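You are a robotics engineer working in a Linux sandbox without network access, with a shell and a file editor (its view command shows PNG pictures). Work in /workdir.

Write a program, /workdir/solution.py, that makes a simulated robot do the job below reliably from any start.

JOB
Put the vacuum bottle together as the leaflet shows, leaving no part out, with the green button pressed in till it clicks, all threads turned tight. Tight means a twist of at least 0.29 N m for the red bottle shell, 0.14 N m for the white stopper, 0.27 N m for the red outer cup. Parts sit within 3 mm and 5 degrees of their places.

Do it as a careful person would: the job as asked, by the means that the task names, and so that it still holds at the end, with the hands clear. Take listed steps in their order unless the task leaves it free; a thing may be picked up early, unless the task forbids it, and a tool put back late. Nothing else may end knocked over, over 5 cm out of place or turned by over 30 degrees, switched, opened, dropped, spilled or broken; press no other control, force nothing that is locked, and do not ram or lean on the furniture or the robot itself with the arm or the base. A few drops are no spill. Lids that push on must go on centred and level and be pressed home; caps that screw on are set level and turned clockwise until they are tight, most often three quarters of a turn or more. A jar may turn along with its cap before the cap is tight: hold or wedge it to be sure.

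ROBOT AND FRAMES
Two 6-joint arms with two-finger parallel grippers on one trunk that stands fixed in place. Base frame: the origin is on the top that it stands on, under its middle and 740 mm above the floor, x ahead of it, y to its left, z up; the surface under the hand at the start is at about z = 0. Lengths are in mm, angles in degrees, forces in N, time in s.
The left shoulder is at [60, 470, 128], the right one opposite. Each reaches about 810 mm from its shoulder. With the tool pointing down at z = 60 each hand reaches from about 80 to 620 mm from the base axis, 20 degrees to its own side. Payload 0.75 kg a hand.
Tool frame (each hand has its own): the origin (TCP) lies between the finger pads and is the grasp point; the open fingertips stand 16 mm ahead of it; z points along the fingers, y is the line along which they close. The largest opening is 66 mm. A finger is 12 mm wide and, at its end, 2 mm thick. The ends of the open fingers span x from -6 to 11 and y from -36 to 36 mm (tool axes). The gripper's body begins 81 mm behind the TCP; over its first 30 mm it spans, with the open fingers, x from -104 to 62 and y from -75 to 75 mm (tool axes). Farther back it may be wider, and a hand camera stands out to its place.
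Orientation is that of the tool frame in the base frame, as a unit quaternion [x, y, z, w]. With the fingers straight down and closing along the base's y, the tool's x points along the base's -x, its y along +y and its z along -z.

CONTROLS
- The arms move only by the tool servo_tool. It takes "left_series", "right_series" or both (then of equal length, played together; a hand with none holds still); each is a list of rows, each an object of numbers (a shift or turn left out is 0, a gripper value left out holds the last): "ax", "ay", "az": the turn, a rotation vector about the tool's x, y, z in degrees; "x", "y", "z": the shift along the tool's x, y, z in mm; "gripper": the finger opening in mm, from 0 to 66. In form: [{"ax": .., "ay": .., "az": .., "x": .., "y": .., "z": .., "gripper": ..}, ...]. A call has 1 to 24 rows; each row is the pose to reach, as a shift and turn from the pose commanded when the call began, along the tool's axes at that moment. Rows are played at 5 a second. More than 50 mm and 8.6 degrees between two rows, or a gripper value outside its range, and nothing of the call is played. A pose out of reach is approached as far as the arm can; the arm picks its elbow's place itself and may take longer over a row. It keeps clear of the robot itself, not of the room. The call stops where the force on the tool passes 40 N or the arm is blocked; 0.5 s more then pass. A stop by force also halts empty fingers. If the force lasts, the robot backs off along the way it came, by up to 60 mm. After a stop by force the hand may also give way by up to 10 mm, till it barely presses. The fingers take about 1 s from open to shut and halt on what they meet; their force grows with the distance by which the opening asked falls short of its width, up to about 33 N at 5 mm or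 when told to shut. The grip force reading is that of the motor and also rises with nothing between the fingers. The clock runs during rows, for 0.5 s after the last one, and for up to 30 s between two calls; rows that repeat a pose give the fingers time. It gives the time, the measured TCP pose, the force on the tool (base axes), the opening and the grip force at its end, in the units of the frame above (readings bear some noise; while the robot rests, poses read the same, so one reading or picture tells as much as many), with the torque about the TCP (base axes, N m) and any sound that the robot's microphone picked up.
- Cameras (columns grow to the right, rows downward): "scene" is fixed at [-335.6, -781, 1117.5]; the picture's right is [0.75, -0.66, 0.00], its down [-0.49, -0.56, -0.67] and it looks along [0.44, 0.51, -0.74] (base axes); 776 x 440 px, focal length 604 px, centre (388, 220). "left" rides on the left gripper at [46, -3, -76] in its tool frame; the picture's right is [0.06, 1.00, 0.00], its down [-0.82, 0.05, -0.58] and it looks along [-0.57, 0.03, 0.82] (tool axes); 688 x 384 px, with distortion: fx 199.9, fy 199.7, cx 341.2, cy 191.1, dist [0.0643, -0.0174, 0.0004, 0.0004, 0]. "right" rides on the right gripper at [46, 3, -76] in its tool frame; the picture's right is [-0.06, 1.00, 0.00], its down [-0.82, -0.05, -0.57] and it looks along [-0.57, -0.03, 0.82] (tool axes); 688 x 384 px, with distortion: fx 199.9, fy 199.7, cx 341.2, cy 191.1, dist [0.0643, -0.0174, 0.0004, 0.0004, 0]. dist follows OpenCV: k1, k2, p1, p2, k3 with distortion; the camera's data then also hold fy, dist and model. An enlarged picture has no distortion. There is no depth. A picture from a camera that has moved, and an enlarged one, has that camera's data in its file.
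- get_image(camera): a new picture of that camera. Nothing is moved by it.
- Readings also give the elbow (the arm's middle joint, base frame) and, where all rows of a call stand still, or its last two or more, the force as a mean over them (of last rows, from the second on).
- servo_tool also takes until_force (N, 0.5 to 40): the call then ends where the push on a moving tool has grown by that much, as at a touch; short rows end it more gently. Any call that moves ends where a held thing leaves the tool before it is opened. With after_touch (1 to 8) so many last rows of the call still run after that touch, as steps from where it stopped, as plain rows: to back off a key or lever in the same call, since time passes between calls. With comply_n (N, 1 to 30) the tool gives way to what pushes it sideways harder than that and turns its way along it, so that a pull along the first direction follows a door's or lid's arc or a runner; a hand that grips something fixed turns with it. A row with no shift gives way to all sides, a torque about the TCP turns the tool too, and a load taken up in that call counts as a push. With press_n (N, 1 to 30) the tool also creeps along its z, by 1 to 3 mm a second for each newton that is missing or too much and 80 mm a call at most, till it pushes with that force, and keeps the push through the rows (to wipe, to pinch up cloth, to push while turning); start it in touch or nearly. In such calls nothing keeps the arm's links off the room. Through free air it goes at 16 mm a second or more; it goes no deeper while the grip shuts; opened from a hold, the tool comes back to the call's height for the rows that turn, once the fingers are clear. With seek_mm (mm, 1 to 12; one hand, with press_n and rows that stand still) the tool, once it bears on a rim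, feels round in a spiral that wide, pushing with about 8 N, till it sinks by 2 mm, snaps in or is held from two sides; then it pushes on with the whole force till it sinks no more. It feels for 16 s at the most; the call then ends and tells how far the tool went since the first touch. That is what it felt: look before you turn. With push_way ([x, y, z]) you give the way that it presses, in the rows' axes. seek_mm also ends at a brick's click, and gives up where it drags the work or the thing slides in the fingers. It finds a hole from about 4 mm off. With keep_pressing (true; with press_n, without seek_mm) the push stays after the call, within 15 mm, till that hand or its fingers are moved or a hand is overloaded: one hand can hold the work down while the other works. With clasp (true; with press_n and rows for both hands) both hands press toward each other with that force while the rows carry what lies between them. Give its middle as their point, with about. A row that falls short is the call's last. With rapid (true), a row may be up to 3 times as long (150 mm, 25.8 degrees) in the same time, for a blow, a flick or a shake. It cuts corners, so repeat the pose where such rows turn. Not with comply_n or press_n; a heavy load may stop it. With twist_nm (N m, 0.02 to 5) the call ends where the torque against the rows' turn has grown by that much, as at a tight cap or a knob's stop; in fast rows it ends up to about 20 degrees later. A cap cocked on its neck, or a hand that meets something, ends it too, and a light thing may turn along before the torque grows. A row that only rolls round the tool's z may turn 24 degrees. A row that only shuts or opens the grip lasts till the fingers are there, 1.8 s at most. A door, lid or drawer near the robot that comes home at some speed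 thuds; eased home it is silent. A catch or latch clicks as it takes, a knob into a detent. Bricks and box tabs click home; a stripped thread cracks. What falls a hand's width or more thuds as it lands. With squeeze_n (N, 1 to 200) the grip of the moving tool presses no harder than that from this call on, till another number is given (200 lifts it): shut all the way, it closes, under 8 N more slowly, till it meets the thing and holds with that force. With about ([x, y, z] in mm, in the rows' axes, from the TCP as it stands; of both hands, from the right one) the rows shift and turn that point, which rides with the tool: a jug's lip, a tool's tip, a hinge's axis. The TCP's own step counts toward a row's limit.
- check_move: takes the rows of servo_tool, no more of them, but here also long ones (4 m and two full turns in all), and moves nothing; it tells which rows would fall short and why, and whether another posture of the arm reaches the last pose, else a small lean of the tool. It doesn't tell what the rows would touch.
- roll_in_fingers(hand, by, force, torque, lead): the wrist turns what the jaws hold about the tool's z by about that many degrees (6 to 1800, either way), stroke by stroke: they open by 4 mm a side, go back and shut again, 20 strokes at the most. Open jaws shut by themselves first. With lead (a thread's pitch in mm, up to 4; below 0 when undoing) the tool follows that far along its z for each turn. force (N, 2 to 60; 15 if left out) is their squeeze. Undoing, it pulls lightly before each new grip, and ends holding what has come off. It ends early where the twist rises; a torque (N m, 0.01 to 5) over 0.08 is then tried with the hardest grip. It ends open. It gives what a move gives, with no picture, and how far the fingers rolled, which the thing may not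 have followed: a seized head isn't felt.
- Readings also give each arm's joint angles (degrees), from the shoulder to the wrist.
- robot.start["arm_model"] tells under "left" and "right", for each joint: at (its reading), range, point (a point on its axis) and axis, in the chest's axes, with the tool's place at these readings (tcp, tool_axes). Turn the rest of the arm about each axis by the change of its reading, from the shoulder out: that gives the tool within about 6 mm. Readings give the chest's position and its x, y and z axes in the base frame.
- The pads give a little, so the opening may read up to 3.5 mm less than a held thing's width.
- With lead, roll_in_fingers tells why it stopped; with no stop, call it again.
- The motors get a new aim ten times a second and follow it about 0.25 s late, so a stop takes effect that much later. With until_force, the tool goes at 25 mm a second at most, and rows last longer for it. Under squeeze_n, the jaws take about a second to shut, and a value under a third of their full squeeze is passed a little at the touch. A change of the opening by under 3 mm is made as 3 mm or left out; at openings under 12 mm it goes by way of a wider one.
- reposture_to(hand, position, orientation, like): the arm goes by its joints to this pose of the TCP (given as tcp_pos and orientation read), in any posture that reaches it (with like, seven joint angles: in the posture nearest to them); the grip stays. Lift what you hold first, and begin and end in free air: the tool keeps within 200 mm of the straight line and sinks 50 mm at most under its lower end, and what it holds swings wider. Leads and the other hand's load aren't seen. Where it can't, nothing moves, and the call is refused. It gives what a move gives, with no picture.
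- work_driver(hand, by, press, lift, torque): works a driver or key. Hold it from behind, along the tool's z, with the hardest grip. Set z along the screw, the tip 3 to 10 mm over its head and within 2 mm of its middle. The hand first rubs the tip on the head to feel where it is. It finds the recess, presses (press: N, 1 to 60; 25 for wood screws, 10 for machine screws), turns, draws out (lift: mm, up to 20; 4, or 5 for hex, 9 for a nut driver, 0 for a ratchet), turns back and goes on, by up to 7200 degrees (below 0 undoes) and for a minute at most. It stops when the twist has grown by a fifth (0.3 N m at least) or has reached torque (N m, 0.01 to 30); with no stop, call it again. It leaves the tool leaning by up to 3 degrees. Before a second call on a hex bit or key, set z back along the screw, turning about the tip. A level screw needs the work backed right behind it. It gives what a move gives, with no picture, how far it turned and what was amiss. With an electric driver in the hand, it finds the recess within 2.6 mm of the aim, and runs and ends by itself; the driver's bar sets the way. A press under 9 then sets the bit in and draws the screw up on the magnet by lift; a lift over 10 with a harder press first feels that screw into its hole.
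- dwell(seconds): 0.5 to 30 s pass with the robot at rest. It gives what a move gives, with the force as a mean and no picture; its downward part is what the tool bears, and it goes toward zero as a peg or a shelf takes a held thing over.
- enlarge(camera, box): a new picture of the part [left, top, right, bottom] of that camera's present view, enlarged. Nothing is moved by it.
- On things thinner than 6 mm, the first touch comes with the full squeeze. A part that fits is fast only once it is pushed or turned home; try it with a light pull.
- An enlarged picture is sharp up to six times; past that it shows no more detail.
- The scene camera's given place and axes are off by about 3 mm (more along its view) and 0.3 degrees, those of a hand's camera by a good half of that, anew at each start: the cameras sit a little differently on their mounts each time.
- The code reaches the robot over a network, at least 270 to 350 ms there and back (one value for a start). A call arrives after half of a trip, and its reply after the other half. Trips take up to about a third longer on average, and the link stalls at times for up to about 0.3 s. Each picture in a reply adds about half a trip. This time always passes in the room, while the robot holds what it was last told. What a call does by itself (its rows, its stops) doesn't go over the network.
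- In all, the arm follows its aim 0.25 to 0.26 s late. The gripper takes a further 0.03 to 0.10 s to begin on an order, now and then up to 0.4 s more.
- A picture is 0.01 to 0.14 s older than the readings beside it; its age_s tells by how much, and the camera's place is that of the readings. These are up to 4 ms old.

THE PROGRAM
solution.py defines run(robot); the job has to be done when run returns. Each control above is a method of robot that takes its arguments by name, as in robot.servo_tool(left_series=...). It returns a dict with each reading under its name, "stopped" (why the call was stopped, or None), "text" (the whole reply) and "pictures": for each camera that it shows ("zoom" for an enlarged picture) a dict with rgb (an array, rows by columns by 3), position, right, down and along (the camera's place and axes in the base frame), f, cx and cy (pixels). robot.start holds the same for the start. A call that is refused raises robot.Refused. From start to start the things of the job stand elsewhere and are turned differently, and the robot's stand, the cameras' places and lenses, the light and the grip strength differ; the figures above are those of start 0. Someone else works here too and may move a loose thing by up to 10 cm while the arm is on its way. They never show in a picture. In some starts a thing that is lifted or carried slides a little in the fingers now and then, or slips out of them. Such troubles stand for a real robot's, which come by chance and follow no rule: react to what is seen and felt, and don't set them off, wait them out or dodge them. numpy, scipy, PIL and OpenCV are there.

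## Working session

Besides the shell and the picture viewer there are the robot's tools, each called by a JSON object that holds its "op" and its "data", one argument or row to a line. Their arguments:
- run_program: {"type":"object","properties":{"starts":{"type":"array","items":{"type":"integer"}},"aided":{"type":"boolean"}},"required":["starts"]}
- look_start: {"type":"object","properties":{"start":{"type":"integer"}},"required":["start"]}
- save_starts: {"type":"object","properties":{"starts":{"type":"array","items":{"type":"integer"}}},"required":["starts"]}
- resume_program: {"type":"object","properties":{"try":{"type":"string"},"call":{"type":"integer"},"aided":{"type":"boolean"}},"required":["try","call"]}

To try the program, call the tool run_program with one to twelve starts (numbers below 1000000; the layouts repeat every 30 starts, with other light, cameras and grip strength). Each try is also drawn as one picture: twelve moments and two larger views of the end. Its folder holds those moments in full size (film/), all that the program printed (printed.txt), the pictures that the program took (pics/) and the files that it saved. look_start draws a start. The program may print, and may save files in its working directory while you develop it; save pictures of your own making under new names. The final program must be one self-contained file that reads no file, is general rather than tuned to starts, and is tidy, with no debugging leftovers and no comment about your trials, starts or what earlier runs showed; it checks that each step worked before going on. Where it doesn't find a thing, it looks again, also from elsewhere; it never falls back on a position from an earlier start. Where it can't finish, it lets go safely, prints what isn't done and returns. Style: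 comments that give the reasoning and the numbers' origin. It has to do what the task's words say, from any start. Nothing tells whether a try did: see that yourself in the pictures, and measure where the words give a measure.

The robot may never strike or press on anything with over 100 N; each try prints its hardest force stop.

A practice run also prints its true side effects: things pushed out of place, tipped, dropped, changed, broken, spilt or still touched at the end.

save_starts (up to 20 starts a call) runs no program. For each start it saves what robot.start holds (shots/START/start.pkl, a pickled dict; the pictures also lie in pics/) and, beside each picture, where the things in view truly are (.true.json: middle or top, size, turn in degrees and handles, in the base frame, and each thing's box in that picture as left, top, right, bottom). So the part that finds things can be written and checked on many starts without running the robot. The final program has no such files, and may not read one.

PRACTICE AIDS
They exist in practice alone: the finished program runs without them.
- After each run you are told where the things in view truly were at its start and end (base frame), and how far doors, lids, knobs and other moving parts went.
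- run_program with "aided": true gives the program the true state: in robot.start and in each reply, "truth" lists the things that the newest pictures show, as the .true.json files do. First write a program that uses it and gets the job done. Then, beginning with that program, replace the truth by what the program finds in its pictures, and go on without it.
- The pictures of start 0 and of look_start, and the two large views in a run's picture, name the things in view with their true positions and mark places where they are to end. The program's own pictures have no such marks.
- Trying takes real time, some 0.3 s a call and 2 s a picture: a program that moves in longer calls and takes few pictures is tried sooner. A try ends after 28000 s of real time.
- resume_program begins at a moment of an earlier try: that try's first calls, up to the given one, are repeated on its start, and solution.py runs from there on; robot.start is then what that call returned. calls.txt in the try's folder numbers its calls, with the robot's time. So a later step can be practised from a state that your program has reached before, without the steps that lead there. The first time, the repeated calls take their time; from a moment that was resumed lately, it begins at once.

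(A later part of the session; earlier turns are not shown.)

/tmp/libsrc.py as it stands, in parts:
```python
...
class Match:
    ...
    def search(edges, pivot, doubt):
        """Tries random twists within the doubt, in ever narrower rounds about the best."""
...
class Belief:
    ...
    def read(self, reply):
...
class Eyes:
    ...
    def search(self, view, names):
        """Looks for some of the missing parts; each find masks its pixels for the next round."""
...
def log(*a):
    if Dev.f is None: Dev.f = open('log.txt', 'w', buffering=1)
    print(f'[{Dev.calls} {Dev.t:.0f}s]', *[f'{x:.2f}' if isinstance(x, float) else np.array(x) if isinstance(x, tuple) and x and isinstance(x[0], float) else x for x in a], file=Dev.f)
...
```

View /tmp/m.png

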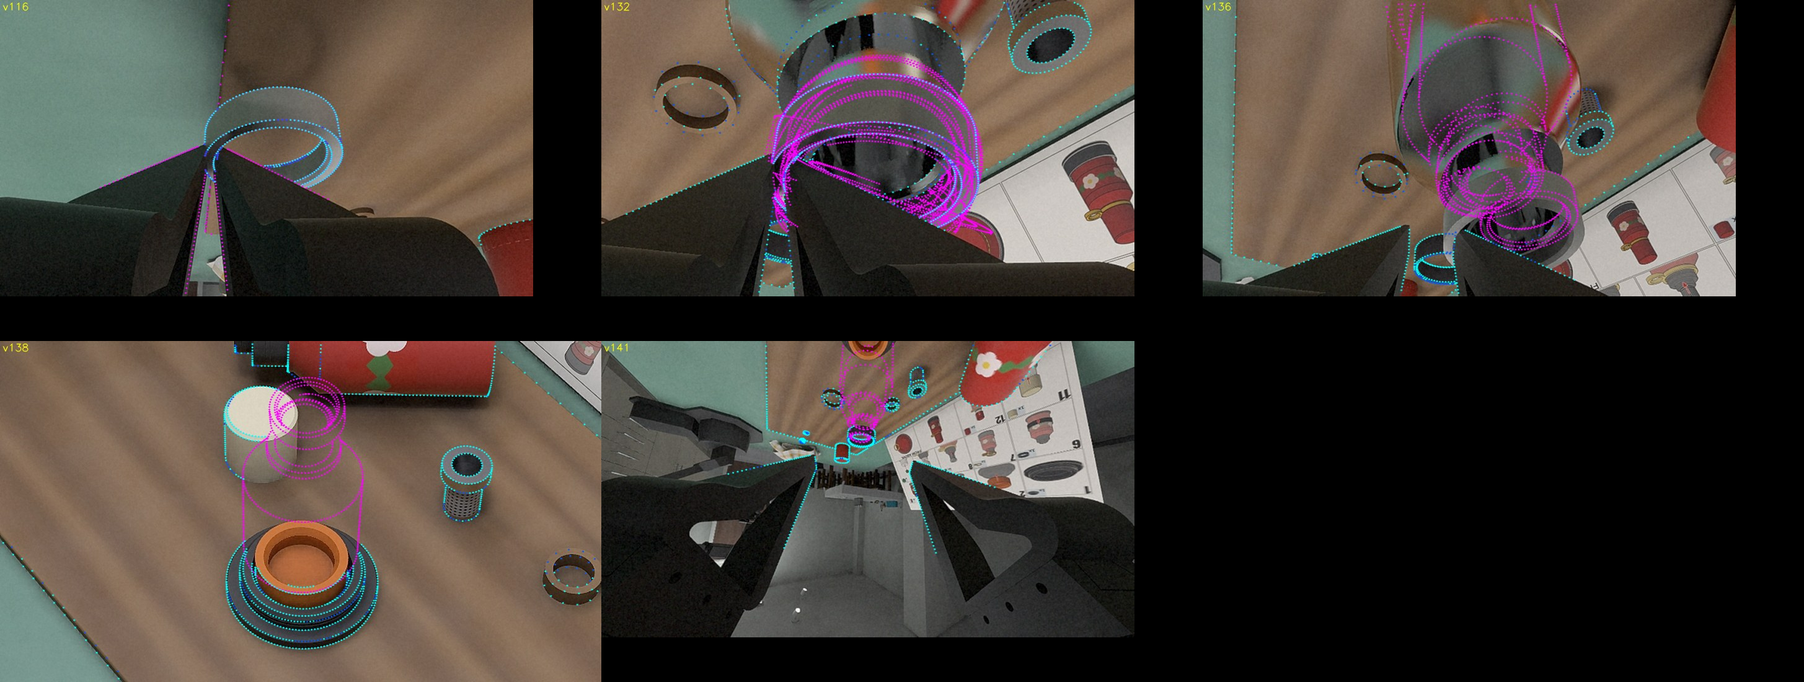

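```bash
cd /workdir && sed -n 1,75p src/65_plan.py; cat > dev/gask.py <<'EOF'
import glob,re,sys
for d in sorted(glob.glob('/workdir/runs/'+sys.argv[1])):
    L=open(d+'/log.txt').read().split('\n'); out=[]
    for l in L:
        if m:=re.search(r'GRIP gasket (\S+) (\S+)',l): out=[f'grip {m[1]}/{m[2]}']
        if 'PECK gasket' in l: out=out[:1]
        if m:=re.search(r'SINK gasket to (\S+) F (\S+) got \[\s*(\S+)\s+(\S+)\s+(\S+?)\s*\]',l): out.append(f'{m[2]}:{float(m[5]):.1f}')
        if m:=re.search(r'DOWN\? gasket \[\s*(\S+)\s+(\S+)\s+(\S+?)\s*\]',l): out.append(f'| down {float(m[2]):.1f} t{float(m[3]):.0f}')
        if (m:=re.search(r'ON SEAT\? gasket (\S+) (\S+) (\S+)',l)) and len(out)>2: print(d[14:17],d[23:],*out,f'| left {float(m[2]):.1f} t{float(m[3]):.0f}'); out=[]
        if 'SETBACK gasket' in l and len(out)>2: print(d[14:17],d[23:],*out,l.split('gasket')[1]); out=[]
EOF
python3 dev/gask.py '04[4-7]_*'
```

```text
# ---------------------------------------------------------------------------------------------
# Choosing grasps and ways.

class Grip:
    """Where the fingers close on a part: the width there, and the band of heights they may use.

    They close on the part's axis, or on an upright line at some offset from it.
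    """

    def __init__(self, width, low, high, offset=(0, 0), dent=0, most_lean=90):
        self.width, self.low, self.high, self.offset = width, low, high, offset
        self.dent, self.most_lean = dent, most_lean
        self.opening = min(FULL_OPENING, width + (10 if 10 < width < 20 else 16))
        self.shut = width - (dent or 9)  # rubber is only dented, all else gets the full squeeze
        self.least = max(1, width - 5 - 0.6 * dent)  # the opening reads no less with the part in the fingers

    def pose(self, lean, reverse=False):
        """The hand in the part's frame, leaning about its closing line, as far down as the band allows."""
        # The more the fingers cross the axis, the farther they reach past it, where they are wider.
        depth = 3 + np.clip(self.width / 2 - 5, 0, 8) * np.sin(lean) ** 2
        hand = turn(EY * (np.pi + lean)) @ turn(EZ * np.pi * reverse) @ shift((-PAD[0], 0, depth - FINGERTIP[2]))
        corners = np.array([(x + flare * back, 0, 16 - back) for x, flare in ((-1, -0.36), (8.1, 0.2))
                            for back in (0, depth)])
        heights = carry(hand, corners)[:, 2]
        if abs(lean) < 100 * DEG:
            height = min(self.low - heights.min(), self.high - 1)
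        else:  # from the underside of a part that stands on its head
            height = max(self.high - 1.5 - heights.max(), self.low - 1)
        return shift((*self.offset, height)) @ hand


GRIPS = {
    'cushion': Grip(58, 14, 24, dent=5),
    'liner': Grip(32.8, 129.5, 143),
    'gasket': Grip(4.1, 5, 11, (0, 19), most_lean=30),
    'shell': Grip(49.8, 141, 160),
    'bumper': Grip(4, 20, 30, (0, 46), most_lean=60),
    'ring': Grip(34, 1.5, 7, (44, 0)),
    'strainer': Grip(32, 35.5, 43),
    'stopper': Grip(40, 6, 27),
    'button': Grip(18, 6.5, 13),
    'inner cup': Grip(48, 16, 42),
    'outer cup': Grip(59, 24, 62),
}
# The gasket only stays round if it is taken by its wall; where it does not lie flat, it is first taken across.
ACROSS_GASKET = Grip(42, 3, 11, dent=8)
ALL_ROUND = np.arange(0, 360, 15) * DEG
FOLDED = [(-35, 120, 85), (-50, 125, 90), (-10, 100, 85)]  # shoulder, elbow, pitch: the fingers pass over all parts
BACK_OFF = 45  # the hand waits this far back from a grasp
GROUND = [(Shape(box((-900, 900), (-1200, 1200), (-50, 0)), step=900), np.eye(4))]


def leans(sizes):
    return list(dict.fromkeys(sign * size for size in sizes for sign in (1, -1)))


def pressing_pose(point, lean):
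    """The hand in a part's frame with the lowest spot of its fingertips on a point."""
    return shift(point) @ turn(EY * (np.pi + lean)) @ shift(4.5 * np.sign(lean) * EX - FINGERTIP)


def strain(joints):
    """How awkward a posture is: a stretched elbow or wrist makes small moves coarse."""
    if leeway(joints) < 0:
        return np.inf
    return (3 * max(0, 1 - (joints[2] - LOWEST[2]) / (35 * DEG)) ** 2
            + 3 * max(0, 1 - leeway(joints) / (15 * DEG)) ** 2 + 0.2 * joints[3] ** 2 + 0.1 * joints[5] ** 2)


class Planner:
    def __init__(self, belief):
        self.belief = belief
        self.random = np.random.default_rng(0)

    def obstacles(self, side, without=(), with_other_arm=True):
044 1002 grip 3.50/28.60 0:18.5 0:18.9 4:18.6 8:18.0 | down 17.8 t0 | left 18.4 t1
044 1003 grip 3.70/30.80 0:17.9 0:17.0 | down 17.5 t0 | left 17.4 t0
044 1004 grip 4.20/4.50 0:19.6 0:17.5 0:16.8 4:16.6 8:16.3 | down 18.6 t3 | left 18.9 t3
044 1005 grip 4.20/5.30 0:19.0 0:19.3 4:16.4 0:16.5 4:16.3 8:16.2 | down 17.1 t2 | left 16.9 t2
044 1006 grip 3.90/28.10 0:19.7 0:19.6 4:16.1 0:16.2 4:15.5 | down 16.5 t1 | left 16.8 t2
044 1008 grip 3.50/29.40 0:18.4 0:17.0 4:16.7 8:16.0 | down 17.1 t0 | left 16.1 t1
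044 1009 grip 3.20/33.10 0:19.6 0:18.2 0:16.3 0:16.3 4:16.2 8:16.0 | down 16.5 t1 | left 15.7 t0
044 1010 grip 2.70/33.50 0:16.9 0:16.0 4:15.9 8:15.8 | down 16.6 t0 | left 16.0 t0
044 1011 grip 4.50/4.30 0:19.6 0:18.5 0:16.5 0:16.6 4:16.2 8:15.9 | down 17.9 t2 | left 17.9 t3
044 1018 grip 4.30/4.60 0:18.0 0:16.8 4:16.5 8:16.1 | down 18.5 t4 | left 18.2 t5
044 1076 grip 3.20/32.70 0:19.1 0:18.8 4:18.7 8:18.4 | down 19.1 t0 | left 18.2 t0
044 78 grip 3.20/29.30 0:17.4 0:15.5 | down 15.7 t1 | left 15.2 t1
045 2010 grip 3.50/32.30 0:18.9 0:18.8 0:18.2 4:15.8 | down 17.5 t2 | left 17.4 t2
045 2011 grip 4.60/4.30 0:19.6 0:19.6 4:15.8 0:16.0 4:15.9 8:15.4 | down 18.4 t3 | left 17.8 t4
045 2012 grip 3.60/28.10 0:17.8 0:17.4 4:17.3 8:17.1 | down 17.1 t0 | left 16.3 t1
045 2013 grip 4.20/4.60 0:19.5 0:19.4 4:18.3 0:18.6 4:18.3 8:18.1 | down 19.2 t2 | left 18.4 t3
045 2014 grip 3.90/24.40 0:19.1 0:19.0 4:18.8 0:19.0 4:18.6 8:18.6 | down 18.9 t1 | left 15.8 t7
045 2015 grip 5.00/2.40 0:23.0 0:19.1 0:19.1 4:18.6 0:19.0 4:18.1 8:18.5 | down 17.3 t0 | left 16.7 t1
045 2016 grip 4.50/4.20 0:17.5 0:16.9 4:16.3 8:16.4 | down 17.1 t1 | left 16.5 t0
045 2017 grip 4.60/4.10 0:20.1 0:18.4 0:18.0 4:17.7 8:17.6 | down 17.4 t1 | left 16.9 t2
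045 2018 grip 3.40/33.30 0:18.9 0:17.7 0:16.5 4:15.4 | down 16.5 t1 | left 15.5 t1
045 2019 grip 4.40/5.80 0:19.7 0:17.4 0:17.4 4:17.1 8:16.9 | down 17.3 t1 | left 17.1 t0
045 2020 grip 4.60/6.40 0:20.2 0:17.2 0:16.1 4:16.0 8:15.7 | down 17.9 t2 | left 17.4 t3
045 2021 grip 3.40/28.30 0:21.0 0:18.1 0:17.8 4:16.3 | down 16.9 t1 | left 16.9 t1
047 2022 grip 4.00/25.60 0:19.4 0:18.2 0:17.8 4:17.0 8:16.5 | down 17.1 t2 | left 17.2 t3
047 2023 grip 3.50/32.60 0:21.6 0:20.2 0:18.1 0:18.2 4:17.7 8:17.6 | down 17.7 t0 | left 15.5 t2
047 2024 grip 4.60/4.50 0:18.3 0:17.5 4:17.4 8:17.0 | down 17.7 t0 | left 16.5 t0
047 2025 grip 4.10/5.20 0:18.1 0:17.9 4:17.4 8:17.4 | down 17.6 t0 | left 17.6 t1
047 2026 grip 4.60/6.20 0:19.4 0:17.8 0:17.8 4:16.9 | down 17.5 t0 | left 15.5 t1
047 2027 grip 4.50/4.30 0:19.9 0:17.4 0:17.0 4:16.2 8:15.9 | down 18.3 t0 | left 15.8 t0
047 2028 grip 4.40/5.00 0:18.1 0:18.0 4:17.9 8:17.6 | down 18.2 t1 | left 16.8 t0
047 2029 grip 4.30/3.40 0:19.4 0:17.6 0:16.8 4:16.7 8:16.6 | down 17.6 t1 | left 16.7 t1
047 2030 grip 2.40/30.90 0:19.6 0:18.5 0:18.3 4:16.0 4:15.9 8:12.8 | down 16.1 t6  it is not seen on the bottle
047 2031 grip 3.80/23.80 0:18.5 0:16.9 4:16.0 8:15.0 | down 16.8 t1 | left 16.5 t4
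047 2032 grip 3.60/33.10 0:20.0 0:18.4 0:18.2 4:17.9 8:18.0 | down 18.5 t0 | left 18.0 t1
047 2033 grip 4.50/4.20 0:18.8 0:17.0 0:16.8 4:16.1 8:15.9 | down 17.3 t1 | left 16.6 t1
```

```bash
cd /workdir && cat > dev/absent.py <<'EOF'
import glob,re,sys,collections,numpy as np
Q=collections.defaultdict(list)
for d in sorted(glob.glob('/workdir/runs/04[3-7]_*')):
    seen=set()
    for l in open(d+'/log.txt'):
        if m:=re.search(r'\[(\d+) .*LOOK (\w+)',l): cam=m[2]; n=m[1]; seen=set()
        elif m:=re.search(r'([+-]) (liner|shell) +q(\S+) vis(\S+) n(\d+).*err\[\s*(\S+)\s+(\S+)\s+(\S+?)\s*\] tilt (\S+)/(\d+)',l):
            if m[2] in seen: continue
            seen.add(m[2]); e=np.linalg.norm([float(m[i]) for i in (6,7,8)])
            if float(m[4])>0.5 and int(m[5])>120:
                k='there' if e<14 and abs(float(m[9])-float(m[10]))<5 else 'gone' if e>60 else None
                if k: Q[m[2],cam=='scene',k].append((float(m[3]),d[14:],n))
for k,v in sorted(Q.items()):
    v.sort(); q=[x[0] for x in v]; print(k,len(v),np.percentile(q,[0,1,5,50,95,100]).round(2), v[:4] if k[2]=='there' else '')
EOF
python3 dev/absent.py; sed -n '/def tint/,/^    def /p' src/50_belief.py; sed -n '/def evidence/,/^    def /p' src/40_view.py; sed -n '/def forget/,/^    def /p;/def stack/,/^    def /p;/def knows/,/^    def /p' src/50_belief.py
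```

```text
('liner', False, 'gone') 86 [0.03 0.05 0.06 0.14 0.27 0.36] 
('liner', False, 'there') 995 [0.37 0.41 0.47 0.58 0.69 0.83] [(0.37, '043_start1007', '117'), (0.38, '047_start2029', '191'), (0.39, '043_start78', '171'), (0.39, '047_start2032', '147')]
('liner', True, 'gone') 25 [0.07 0.09 0.14 0.18 0.29 0.35] 
('liner', True, 'there') 978 [0.44 0.48 0.5  0.62 0.71 0.76] [(0.44, '047_start2025', '174'), (0.45, '047_start2025', '145'), (0.46, '043_start1044', '11'), (0.46, '044_start1006', '165')]
('shell', False, 'gone') 3 [0.13 0.13 0.13 0.16 0.23 0.24] 
('shell', False, 'there') 1883 [0.15 0.33 0.47 0.67 0.81 0.89] [(0.15, '044_start1005', '245'), (0.18, '044_start1009', '326'), (0.18, '044_start1018', '195'), (0.19, '044_start1002', '251')]
('shell', True, 'there') 1737 [0.2  0.55 0.63 0.72 0.78 0.83] [(0.2, '047_start2031', '396'), (0.46, '043_start1000', '15'), (0.46, '045_start2019', '17'), (0.49, '043_start78', '123')]
    def tint(self, view, name, pose=None):
        """The share of a part that a view should show, and the evidence of its colour there."""
        points, _ = silhouette(view, PARTS[name], self.relative(name, view.camera) if pose is None else pose)
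        seen = view.contains(view.project(points)) & unhidden(points, self.screens(view.camera, [name]))
        evidence = view.evidence(PARTS[name].colour, view.project(points[seen]))
        return seen.sum() / max(len(seen), 1), evidence.sum() / (len(evidence) + 3)

    def accept(self, view, name, match):
    def evidence(self, colour, pixels):
        """Near 1 where pixels have a colour, near -1 where they show wood or table instead, else near 0."""
        if colour not in self.tints:
            shown = (np.exp(self.log[::2, ::2]) - 19.5) * self.gain
            light = length(shown)
            weights = []
            for direction, tolerance, darkest, lightest in map(COLOURS.get, dict.fromkeys((colour, 'wood', 'table'))):
                angle = np.arccos(np.clip(shown @ unit(np.array(direction)) / light, -1, 1))
                width = np.hypot(tolerance * DEG, 1.5 / light)  # the grain is about 1.5 levels
                beyond = np.log(np.clip(light, darkest, lightest) / light) / 0.15
                weights.append(np.exp(-0.5 * (angle / width) ** 2 - 0.5 * beyond ** 2) * 3 * DEG / width)
            self.tints[colour] = (weights[0] - sum(weights[1:])) / (sum(weights) + 0.03)
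            if colour == 'mirror':  # it shows the wood too, but in streaks that the board does not have
                grey, window = self.log[::2, ::2].mean(2), (int(np.clip(self.focal / 250, 5, 15)) | 1,) * 2
                streaks = np.sqrt(abs(cv2.blur(grey * grey, window) - cv2.blur(grey, window) ** 2))
                self.tints[colour] = np.maximum(self.tints[colour], np.clip(streaks / 0.04 - 1.3, -1, 1))
        rows, columns = self.cells(pixels)
        return self.tints[colour][rows // 2, columns // 2] * self.contains(pixels, 0)

    def edge_likeness(self, pixels, normals, tolerance):
    def knows(self, name):
        return name not in self.bodies or self.bodies[name].known and self.knows(self.bodies[name].parent)

    def holder(self, name):
    def stack(self):
        return [name for name in PARTS if name == 'foot' or self.bodies[name].parent == 'foot']

    def locate(self, name):
    def forget(self, name):
        """Its last place is kept as a hint."""
        body = self.bodies[name]
        body.pose, body.parent, body.known = self.locate(name), None, False

    def loosen(self, name, doubt):
```

```bash
cd /workdir && ls && wc -l src/*.py && cat src/80_job.py
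```

```text
dev
pics
runs
shots
solution.py
src
start0
v000.jpg
   101 src/10_frames.py
   225 src/20_shapes.py
   114 src/30_arm.py
   217 src/40_view.py
   246 src/50_belief.py
   171 src/60_motion.py
   274 src/65_plan.py
   174 src/68_search.py
   246 src/70_eyes.py
   740 src/80_job.py
  2508 total
# ---------------------------------------------------------------------------------------------
# Handling single parts.

class Hands:
    # Postures from which a hand's camera overlooks the table: (side, yaw, shoulder, elbow, pitch).
    LOOKOUTS = [('right', 30, -20, 90, 95), ('right', 0, -10, 80, 105), ('right', 60, -10, 80, 100),
                ('right', 25, -45, 115, 110), ('right', 75, -45, 115, 110), ('right', -15, -45, 115, 110),
                ('left', -40, -20, 90, 95), ('left', -10, -10, 80, 105), ('left', -65, -10, 80, 100),
                ('left', -35, -45, 115, 110), ('left', -80, -45, 115, 110)]

    def __init__(self, robot):
        self.belief = Belief(robot.start)
        self.arms = Arms(robot, self.belief)
        self.eyes = Eyes(self.arms, self.belief)
        self.planner = Planner(self.belief)
        self.parking = {}
        self.grips = dict(GRIPS)  # the grip in use for each part
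        self.gripped = {}  # what each hand has closed on

    def go(self, side, joints, opening=None):
        held = self.belief.held(side)
        opening = None if held else opening
        route = Route(self.planner, side, joints, opening or self.belief.opening[side])
        stations = route.find(25) or route.find(12)
        if not stations:
            raise Setback('there is no free way')
        self.arms.travel(side, stations, 0.8 if held else 1, opening=opening)

    def park(self, *sides):
        for side in sides:
            if abs(self.belief.true_joints(side) - self.parking[side]).max() > 8 * DEG:
                self.go(side, self.parking[side], FULL_OPENING)

    def come_to(self, side, pose, opening=None):
        """Takes a hand to where fine work begins, with the other one out of its way."""
        self.park(other(side))
        self.go(side, joints_for(side, pose), opening)
        self.arms.anchor(side)

    def withdraw(self, side):
        """Draws open fingers away from what lies between them: backward, or sideways at the arm's full stretch."""
        hand, pieces = self.belief.locate(side), self.planner.obstacles(side) + self.planner.floor()
        options = []
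        for way in ((0, 0, -BACK_OFF), (0, 0, -BACK_OFF / 2), (55, 0, -15), (-55, 0, -15), (55, 0, 0), (-55, 0, 0)):
            joints = joints_for(side, hand @ shift(way))
            if leeway(joints) > -2 * DEG:
                options.append((self.planner.gap(side, joints, self.belief.opening[side], pieces), way))
        for gap, way in options:
            if gap > min(8, max(options)[0] - 1):
                return self.arms.line(side, hand @ shift(way))

    def go_and_see(self, spot, good_leans, fair_leans):
        """Has a hand point at a spot from 120 mm and look. Returns its side, if either can."""
        options = []
        for side, lean in itertools.product(SIDES, good_leans + fair_leans):
            base = turn(EY * (180 + lean) * DEG) @ shift(-120 * EZ)
            cost, hand = self.planner.best_station(side, 'foot', base, FULL_OPENING, shift(spot), 0)
            options.append((cost + 2 * (lean in fair_leans), side, hand))
        cost, side, hand = min(options, key=lambda option: option[0])
        log('GO AND SEE', cost, side)
        if hand is None:
            return None
        self.come_to(side, shift(spot) @ hand, FULL_OPENING)
        self.eyes.look(side)
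        return side

    def reach(self, name, side, grasp):
        """Brings the open fingers round a part, with a look from afar and two from close by."""
        belief, arms, eyes = self.belief, self.arms, self.eyes
        planned = belief.locate(name)

        def goal(back):
            if not belief.knows(name):
                raise Setback('it is no longer where it was')
            pose = belief.locate(name)
            distance, angle = apart(name, planned, pose)
            if distance > 15 or angle > 15 * DEG:
                raise Setback('it lies otherwise than was thought')
            return least_move(name, planned, pose) @ planned @ grasp @ shift(-EZ * back)

        def confirm():
            if name not in eyes.look(side, np.r_[eyes.skin(name), carry(belief.locate(side), FINGERTIP[None])], 2):
                if not belief.knows(name) or belief.tint(eyes.view, name)[1] < 0.2:
                    belief.forget(name)

        self.come_to(side, goal(BACK_OFF), self.grips[name].opening)
        eyes.look(side)
        if eyes.missing():
            eyes.scan(side)
        goal(0)
        eyes.examine(side, name)
        near = min(BACK_OFF, max(0, 16 - carry(inverse(grasp), PARTS[name].skin)[:, 2].min()) + 6)
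        arms.line(side, goal(near))
        confirm()
        arms.settle(side, goal(near), tolerance=1, slack=3)
        arms.line(side, goal(0), 8)
        confirm()
        arms.settle(side, goal(0), tolerance=1, slack=1.2)
        if length(twist_between(belief.locate(side), goal(0), FINGERTIP)[:3]) > 4:
            belief.forget(name)
            raise Setback('the fingers did not get round it')

    def seize(self, name, side):
        grip = self.grips[name]
        width = self.arms.grip(side, grip.shut)
        self.gripped[side] = name
        force = self.arms.reply[side + '_finger_force']
        if grip.dent and not 2 < force < 15:  # the gripper may end a step off, which a soft part shows
            width = self.arms.grip(side, width + 3.3 * np.sign(force - 8))
        log('GRIP', name, width, self.arms.reply[side + '_finger_force'])
        if not grip.least < width < grip.width + 3:
            self.belief.forget(name)
            raise Setback('the fingers did not close on it')

    def loosen_grip(self, side):
        self.arms.follow(side, [self.belief.true_joints(side)], learn=False)  # takes the strain off the arm
        self.arms.grip(side, self.grips[self.gripped.pop(side)].width + 10)

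    def check_hold(self, name, side, points=None, magnify=2):
        """Looks how a part sits in the fingers, as it may have slid or slipped out. Returns whether that is clear."""
        belief, grip = self.belief, self.grips[name]
        belief.loosen(name, spread(0.7, 1))
        seen = name in self.eyes.look(side, points, magnify)
        opening, tint = belief.opening[side], belief.tint(self.eyes.view, name)[1]
        log('HOLD', name, seen, opening, belief.tint(self.eyes.view, name))
        # Only a soft part lets the fingers close as far as they were told.
        if opening < max(grip.shut, 0) + 1.5 and not (grip.dent and (seen or tint > 0.3)):
            belief.forget(name)
            raise Setback('it slipped out of the fingers')
        return seen or name not in TALL and tint > 0.4

    def pick(self, name, side, grasp, rise):
        belief = self.belief
        self.reach(name, side, grasp)
        self.seize(name, side)
        belief.attach(name, side)
        belief.loosen(name, spread(1.5, 2))
        for lift in (rise, 40, 40, 40):  # a long part may swing in the fingers and leave its far end on the board
            self.arms.line(side, shift(EZ * lift) @ belief.locate(side), 8)
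            self.check_hold(name, side, self.eyes.skin(name))
            if self.eyes.skin(name)[:, 2].min() > BOARD_TOP + 15:
                break

    def aligned(self, name, side, target):
        """The hand's pose, near its present one, that puts the held part on the target's axis."""
        return least_move(name, self.belief.locate(name), target) @ self.belief.locate(side)

    def hover(self, name, side, target):
        """Lines the held part up with a target, which is a function because each look may correct it."""
        belief = self.belief
        for round_number in range(4):
            goal, point = self.aligned(name, side, target()), belief.relative(name, side)[:3, 3]
            miss = twist_between(belief.locate(side), goal, point)
            log('MISS', miss[:3], miss[3:] / DEG, 'sd', np.sqrt(np.diag(belief.doubt(name, 'foot')))[:3])
            self.arms.settle(side, goal, point, slack=2.5)
            if round_number and length(miss[:2]) < 1:
                break
            self.check_hold(name, side, self.eyes.skin(name, *belief.stack()[-2:]), 3)

    def sink(self, name, side, target, height, force=0, stride=8):
        """Lowers the held part along the vertical of a target, in strides so that no great force
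        builds up, until it is at a height over it or bears on something. Returns its height."""
        def level():
            return self.belief.locate(name)[2, 3] - target[2, 3]

        push = 0
        while True:
            before = level()
            goal = max(height, before - stride)
            path = self.arms.straight(side, self.aligned(name, side, shift(EZ * goal) @ target), 4)
            if self.arms.follow(side, path + path[-1:] * 2, np.r_[np.zeros(len(path)), push / 2, push], learn=False):
                raise Setback('the hand was stopped')
            log('SINK', name, 'to', float(goal), 'F', push, 'got', self.belief.locate(name)[:3, 3] - target[:3, 3])
            if level() < height + 1.2:
                return level()
            if before - level() < max(0.4 * (before - goal), 0.7):
                if push >= force:
                    return level()
                push = min(force, push + 4)

    def let_go(self, name, side, parent):
        belief = self.belief
        self.loosen_grip(side)
        belief.attach(name, parent)
        belief.loosen(name, spread(1.5, 2))
        if parent:
            belief.loosen(parent, spread((2, 2, 0), 0))
        self.withdraw(side)

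    def set_down(self, name, side, place, grasp):
        self.come_to(side, shift(EZ * 40) @ place @ grasp)
        self.check_hold(name, side)
        self.arms.line(side, self.aligned(name, side, shift(EZ * 12) @ place), 8)
        self.check_hold(name, side)
        self.arms.settle(side, self.aligned(name, side, shift(EZ * 8) @ place), slack=2.5)
        self.sink(name, side, place, -3, 2, 5)
        self.let_go(name, side, None)
        self.eyes.look(side)

    def bear_down(self, side, pose, most, home):
        """Pushes the hand straight down from a pose, harder whenever it sticks, until it bears with the most
        force or something clicks. Returns how far it sank; home is how far it is meant to."""
        arms, force, sunk = self.arms, 4, pose[2, 3] - self.belief.locate(side)[2, 3]
        while True:
            goal = shift(-EZ * (sunk + np.clip(home - sunk, 0, 3))) @ pose
            stopped = arms.follow(side, [joints_for(side, goal)] * 2, force, learn=False)
            before, sunk = sunk, pose[2, 3] - self.belief.locate(side)[2, 3]
            log('PUSH', force, 'sunk', sunk, 'off', (self.belief.locate(side) - pose)[:2, 3], 'F', arms.reply[side + '_force'], arms.sounds[-1])
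            if stopped or 'snap' in arms.sounds[-1] or sunk > home + 6 or force >= most and sunk - before < 0.7:
                return sunk
            if sunk - before < 1.5:
                force = min(most, force + 5)


# ---------------------------------------------------------------------------------------------
# The job.

class Fit:
    """How a part goes on, in heights over its seat: where it has to thread into a narrow place, where the
    fingers let go of it, and whether it then bears on the stack or is still free."""

    def __init__(self, gates, release=0, bears=True):
        self.gates, self.release, self.bears = gates, release, bears


# The threads are 6 mm long. The gasket sticks on the neck's tip. The bumper has to be let go where the
# finger inside it comes near the shell's shoulder, and slides on from there.
FITS = {
    'cushion': Fit([12]), 'liner': Fit([14]), 'gasket': Fit([21.6], 17.6), 'shell': Fit([155, 12], 6),
    'bumper': Fit([172], 110, False), 'ring': Fit([37, 25], 2, False), 'strainer': Fit([34]), 'stopper': Fit([18], 6),
    'button': Fit([5], 2, False), 'inner cup': Fit([39, 30]), 'outer cup': Fit([61, 17], 6),
}
# The twist that the job asks for in N m, and the push in N that keeps the foot from turning along.
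THREADS = {'shell': (0.29, 10), 'stopper': (0.14, 6), 'outer cup': (0.27, 6)}
# How the other parts are pressed: the opening, the offset from the axis and the most force in N. Gasket and button
# are push fits; the fingers slide down on either side of the liner's neck. The rest is only pressed if it sticks.
PRESSES = {'cushion': (50, 0, 12), 'liner': (27, 0, 8), 'gasket': (35.5, 0, 24), 'bumper': (0, 46.5, 20),
           'ring': (54, 0, 10), 'strainer': (22, 0, 10), 'button': (6, 0, 26), 'inner cup': (24, 0, 10)}


class Job(Hands):
    TRIES = 10  # for each part

    def __init__(self, robot):
        super().__init__(robot)
        self.done = ['foot']
        self.handled = {}  # what has been in the fingers, and so may have landed on the stack: since which call
        self.efforts = dict.fromkeys(PARTS, 0)  # how often each part was made fast
        self.offers = 0  # how often the held part was brought to its seat with its present grasp

    def due(self):
        return next((name for name in PARTS if name not in self.done), None)

    def seat(self, name):
        """Where a part belongs; the ring's eye points to the right, as in the leaflet's top view."""
        base = {'liner': 'cushion', 'gasket': 'liner'}.get(name, 'foot')
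        if not self.belief.knows(base):
            raise Setback('the bottle is no longer where it was')
        return shift(carry(self.belief.locate(base), EZ * (PARTS[name].seat - PARTS[base].seat))) @ turn(-EZ * 92 * DEG)

    def misfit(self, name):
        """How far a part is off its seat: sideways, upward and by tilt."""
        pose, seat = self.belief.locate(name), self.seat(name)
        offset = carry(pose, PARTS[name].centre) - carry(seat, PARTS[name].centre)
        return length(offset[:2]), offset[2], angle_between(pose[:3, 2], EZ)

    def entry(self, name):
        """How far above its seat a part is well clear of the stack."""
        return max(PARTS[n].seat + PARTS[n].height for n in self.done) - PARTS[name].seat + 20

    def on_seat(self, name):
        """Whether a part lies where the fingers are meant to leave it, or lower."""
        if self.belief.bodies[name].parent != 'foot':
            return False
        sideways, height, tilt = self.misfit(name)
        log('ON SEAT?', name, sideways, height, tilt / DEG)
        return sideways < 5 and height < FITS[name].release + 4.5 and tilt < (15 if name == 'gasket' else 7) * DEG

    # ----- finding

    def begin(self):
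        if not self.eyes.find_board():
            for side in SIDES:
                self.arms.travel(side, [np.r_[0, FOLDED[0][:2], 0, FOLDED[0][2], 0] * DEG])
            if not self.eyes.find_board():
< truncated lines 307-463 >
...e) or name in self.eyes.look('scene', self.eyes.skin(name, *self.done))):
            return self.stop_over(name)  # brought down blindly, it might knock the liner over
        for gate in fit.gates:
            self.thread_in(name, side, gate, max(gate - 8, release))
        self.sink(name, side, self.seat(name), release - 3 * fit.bears, 8 * fit.bears)
        belief.loosen('foot', spread((1, 1, 0), 0))
        self.check_hold(name, side, self.eyes.skin(name), 3)
        log('DOWN?', name, np.array(self.misfit(name)) / [1, 1, DEG])
        if (np.array(self.misfit(name)) > (4, release + 4.5, 10 * DEG)).any():
            raise Setback('it does not go down to its seat')
        self.let_go(name, side, 'foot')
        if name == 'bumper':  # it slides on out of this hand's sight
            belief.forget(name)
        self.inspect(name, side, fit.release)

    def thread_in(self, name, side, gate, below):
        """Lowers the held part past a narrow place; where it catches, it is lifted and tried again a little aside.
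        The tightest places leave 1 mm of play, so two rings of six tries cover an error of 4 mm."""
        if self.misfit(name)[1] > gate + 50:
            self.sink(name, side, self.seat(name), gate + 15, stride=20)
        for offset in np.r_[np.zeros((2, 3)), 1.7 * round_about(6), 3 * round_about(6, 30 * DEG)]:
            def target(height=gate + 5):
                return shift(offset + EZ * height) @ self.seat(name)

            log('PECK', name, gate, offset)
            self.eyes.look('scene', self.eyes.skin(name, *self.done))
            self.hover(name, side, target)
            if self.sink(name, side, target(0), below, 4) < below + 3.5:
                return
            self.arms.line(side, shift(EZ * 8) @ self.belief.locate(side), 4)
            self.belief.loosen(name, spread(1.5, 2))
            self.belief.loosen('foot', spread((1.5, 1.5, 0), 0))
        raise Setback('it catches on the rim')

    def inspect(self, name, side, height=0):
        """Looks whether a part is on the stack at some height over its seat, first with the hand that left it."""
        belief, seen = self.belief, []
        for camera in (side, 'scene'):
            if belief.knows(name):
                seen += self.eyes.look(camera, self.eyes.skin(name, *self.done), 6 if camera == 'scene' else 2)
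            self.park(side)
        if name not in seen:
            belief.forget(name)
        if not belief.knows(name) or (np.array(self.misfit(name)) > (2.5, height + 2.5, 4 * DEG)).any():
            self.view_from_aside(name)
        if not belief.knows(name):
            raise Setback('it is not seen on the bottle')

    def view_from_aside(self, name):
        """Heights show badly from above, so in doubt a hand looks at the stack from 200 mm, some 30 degrees up."""
        belief = self.belief
        side = self.go_and_see(carry(self.seat(name), EZ * (PARTS[name].height + 20)), (-45, 75), (-30, 60))
        if side and belief.knows(name):
            belief.loosen(name, spread(1.5, 2))
            if name not in self.eyes.look(side, self.eyes.skin(name, *self.done), 3):
                belief.forget(name)
        if side and not belief.knows(name) and belief.knows('foot'):
            self.eyes.seek_on_stack(side, name, self.entry(name) - 20)

    # ----- making it fast

    def press(self, name):
        """Pushes a part down with the fingertips."""
        belief, arms, height = self.belief, self.arms, self.misfit(name)[1]
        (opening, offset, most), part = PRESSES[name], PARTS[name]

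        def base(lean):
            return pressing_pose((offset * np.sign(lean), 0, part.height), lean * DEG)

        best = (np.inf,)
        for lean, side in itertools.product(leans(range(0, 76, 15)), SIDES):
            cost = (lean / 20) ** 2
            if cost < best[0]:
                more, grasp = self.planner.best_station(side, name, base(lean), opening, self.seat(name), height + 30)
                if cost + more < best[0]:
                    best = (cost + more, side, grasp, lean)
        log('PRESS', name, best[0], best[1:2], best[3:])
        if len(best) == 1:
            raise Setback('no hand can press it')
        side, grasp, lean = best[1:]

        def above(gap):  # its highest spot
            if not belief.knows(name):
                raise Setback('it is no longer where it was')
            gap += part.radius * np.sin(self.misfit(name)[2])
            return shift(belief.centre(name) - carry(self.seat(name), part.centre) + EZ * gap) @ self.seat(name) @ grasp

        self.come_to(side, above(30), opening)
        self.eyes.look(side)
        arms.line(side, above(6), 6)
        if name == 'gasket':  # it tips under leaning fingertips, and is best levelled by a finger on its high side
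            grasp = grasp @ inverse(base(lean)) @ base(0)
            arms.line(side, above(6), 6)
            self.eyes.look(side, self.eyes.skin(name), 3)
            closing, slope = above(6)[:2, 1], belief.locate(name)[:2, 2]
            if length(slope) > 4 * DEG:
                turns = np.arctan2(*slope[::-1]) - np.arctan2(*closing[::-1]) + np.pi * np.arange(-2, 3)
                grasp = turn(EZ * min(turns, key=lambda angle: abs(belief.true_joints(side)[5] - angle))) @ grasp
                arms.line(side, above(6), 6)
        self.eyes.look(side, self.eyes.skin(name), 3)
        arms.settle(side, above(4), slack=2.5)
        start = above(0)
        height = (start - self.seat(name) @ grasp)[2, 3]
        arms.line(side, start, 3, learn=False)
        sunk = self.bear_down(side, start, most, height)
        arms.follow(side, [belief.true_joints(side)], learn=False)
        arms.grip(side, opening + 12)  # fingers that slid off a ring would lift it, and all that it sticks to
        arms.line(side, shift(EZ * 15) @ start, 6)
        belief.put(name, shift(EZ * (part.seat + max(0, height - sunk))), spread((1, 1, 3), 3), 'foot')
        self.withdraw(side)
        self.inspect(name, side)

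    def screw(self, name):
        """Turns a part that sits on its thread clockwise, stroke by stroke, until it is tight."""
        belief, arms, grip = self.belief, self.arms, GRIPS[name]
        side = min(SIDES, key=lambda side: length(belief.centre('foot') - SHOULDER[side]))
        belief.assume(name, 'foot', self.upright(name, self.misfit(name)[1]), spread((0.7, 0.7, 50), (0.7, 0.7, 50)))
        # Near its full stretch the arm can stand over the bottle, but has to come in leaning.
        stations = self.planner.stations(name, grip, belief.locate(name), 0)
        lean = min(leans((0, 15, 30)), key=lambda lean: stations(side, lean, False)[0] + (lean / 20) ** 2)
        cost, grasp = stations(side, lean, False)
        log('SCREW', name, side, lean, cost)
        if grasp is None:
            raise Setback('no hand can get at it')
        self.reach(name, side, grasp)
        grasp = grasp @ inverse(grip.pose(lean * DEG)) @ grip.pose(0)
        arms.line(side, belief.locate(name) @ grasp, 5)
        twists = [0]
        for _ in range(5):  # the threads take two turns, which is a little over two strokes
            self.wind_back(name, side)
            self.seize(name, side)
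            tight = self.stroke(name, side, twists)
            self.loosen_grip(side)
            if tight:
                break
        self.withdraw(side)
        self.inspect(name, side)
        if not tight:
            raise Setback('it did not get tight')

    def upright(self, name, height):
        """A part's pose on the foot's axis at a height over its seat, turned about that axis as it is."""
        pose = self.belief.relative(name, 'foot')
        return shift(EZ * (PARTS[name].seat + height)) @ swing(pose[:3, 2], EZ) @ shift(-pose[:3, 3]) @ pose

    def wind_back(self, name, side):
        """Turns the open fingers round a part to the start of the wrist's range, and centres them by a look."""
        belief, base = self.belief, GRIPS[name].pose(0)

        def hand(spin):
            pose = shift(belief.locate(name)[:3, 3]) @ base
            return turn(EZ * (joints_for(side, pose)[5] - spin), belief.locate(name)[:3, 3]) @ pose

        spins = np.linspace(belief.true_joints(side)[5], -160 * DEG, 41)[1:]
        if self.arms.follow(side, [joints_for(side, hand(spin)) for spin in spins]):
            raise Setback('the hand was stopped')
        belief.loosen('foot', spread((1.5, 1.5, 0), 0))
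        self.eyes.look(side, self.eyes.skin(name), 2)
        if not belief.knows(name):
            raise Setback('it is no longer where it was')
        self.arms.settle(side, hand(spins[-1]), PAD, slack=1.5)

    def stroke(self, name, side, twists):
        """One clockwise stroke, with the twists read on the way added to a list. Returns whether it got tight.

        The wrist's own friction adds up to 0.05 N m to the reading and a free thread reads up to 0.10.
        Half as much again as is asked will do; so will a few steps safely over it, where the grip slips first.
        """
        belief, (asked, push) = self.belief, THREADS[name]
        start, axis, turned = belief.locate(side), belief.locate(name)[:3, 3], 0
        tight = False
        while turned < 320 and not tight:
            step = min(6 if twists[-1] > 0.15 else 20, 320 - turned)
            lowered = shift(EZ * (belief.locate(side)[2, 3] - start[2, 3] - 0.2))
            path = [joints_for(side, lowered @ turn(-EZ * (turned + step * share) * DEG, axis) @ start)
                    for share in (0.25, 0.5, 0.75, 1)]
            if self.arms.follow(side, path, push, learn=False):
                raise Setback('the hand was stopped')
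            turned += step
            twists.append(self.arms.twist(side))
            log('TURN', turned, 'M', twists[-1], 'dz', belief.locate(side)[2, 3] - start[2, 3], 'w', belief.opening[side], self.arms.sounds[-1].replace('None', ''))
            tight = twists[-1] > 1.5 * asked + 0.05 or sum(twist > asked + 0.08 for twist in twists) > 5
        height = 0 if tight else max(0, self.misfit(name)[1] - 3 * turned / 360)
        belief.put(name, self.upright(name, height), spread((0.4, 0.4, 2.5), 0.4), 'foot')
        return tight

    def clicked(self):
        return any('snap' in sound for sound in self.arms.sounds[self.handled['button']:])

    def make_fast(self, name):
        """Screws or presses a part home, and checks by eye that it is."""
        def home(limit):  # once it is down and level, the stack leaves it no room sideways
            _, height, tilt = self.misfit(name)
            return height < limit and tilt < 5 * DEG

        self.efforts[name] += 1
        if name in THREADS:
            self.screw(name)
        elif not home(2.5) or name == 'button' and not self.clicked():
            self.press(name)
        if name == 'button' and not self.clicked():
            raise Setback('it did not click')
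        log('SEATED?', name, np.array(self.misfit(name)) / [1, 1, DEG])
        # Heights are seen to within 2 mm only, which is allowed for once a part has twice refused to go lower.
        if not home(3 if self.efforts[name] < 3 else 5) or self.misfit(name)[1] < -6:
            self.belief.forget(name)
            raise Setback('it is not home')
        play = {'cushion': 0.6, 'liner': 0.8, 'gasket': 1, 'bumper': 0.8, 'ring': 1.2, 'strainer': 1, 'inner cup': 1.2}
        self.belief.assume(name, 'foot', self.upright(name, 0),
                           spread((play.get(name, 0.3),) * 2 + (0.5,), (0.5, 0.5, 50)))

    # ----- the whole

    def advance(self, name):
        """Takes a part from wherever it is to its place."""
        belief = self.belief
        if not belief.knows('foot'):
            self.find_all(name)
        for held in filter(belief.holder, PARTS):
            if held != name:
                self.stop_over(held)
        if not belief.holder(name) and not self.on_seat(name):
            self.find_all(name)
            if not self.on_seat(name):
                self.fetch(name)
        if belief.holder(name):
            self.put_on(name)
        if self.on_seat(name):
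            self.make_fast(name)
            self.done.append(name)

    def recover(self):
        """Gets the hands out of whatever went wrong; a part that is still held is lifted clear of the stack."""
        belief, arms = self.belief, self.arms
        for side in SIDES:
            name = belief.held(side)
            try:
                if side in arms.adrift:
                    arms.anchor(side)
                if name:
                    self.check_hold(name, side)
                    sideways, height, _ = self.misfit(name)
                    if sideways < 20 and height < self.entry(name):
                        arms.line(side, shift(EZ * (self.entry(name) - height)) @ belief.locate(side), 8)
                    continue
            except Setback:
                if belief.held(side):
                    continue
            try:
                if side in self.gripped:
                    self.loosen_grip(side)
                if abs(belief.true_joints(side) - self.parking[side]).max() > 8 * DEG:
                    self.withdraw(side)
                    self.park(side)
            except Setback:
                pass  # the next try plans a new way from here

    def assemble(self):
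        tries = dict.fromkeys(PARTS, 0)
        while name := self.due():
            tries[name] += 1
            if tries[name] > self.TRIES:
                break
            log('STEP', name, tries[name], checkpoint(self, name.split()[0] + str(tries[name])))
            try:
                self.advance(name)
            except Setback as setback:
                log('SETBACK', name, setback)
                print(f'{name}: {setback}')
                self.recover()
            if 'gasket' in self.done and not self.belief.bodies['gasket'].known:  # it only leaves with the liner
                self.belief.forget('liner')
            # A part that was knocked off again has to be put back, and so has all that came after it.
            self.done = list(itertools.takewhile(self.belief.stack().__contains__, self.done))

    def leave(self):
        """Sets down what may still be held, if need be right under the hand, and takes the hands away."""
        belief = self.belief
        for name in filter(belief.holder, PARTS):
            try:
                self.stop_over(name)
            except Setback:
                side = belief.holder(name)
                if side:
                    self.sink(name, side, belief.locate(name), -400, 3)
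                    self.let_go(name, side, None)
        self.park(*SIDES)


def run(robot):
    job = Job(robot)
    try:
        job.begin()
        job.assemble()
        job.leave()
    except Setback as setback:
        print(setback)
    left = list(PARTS)[len(job.done):]
    print('Not done: ' + ', '.join(left) if left else 'The bottle is put together.')
```

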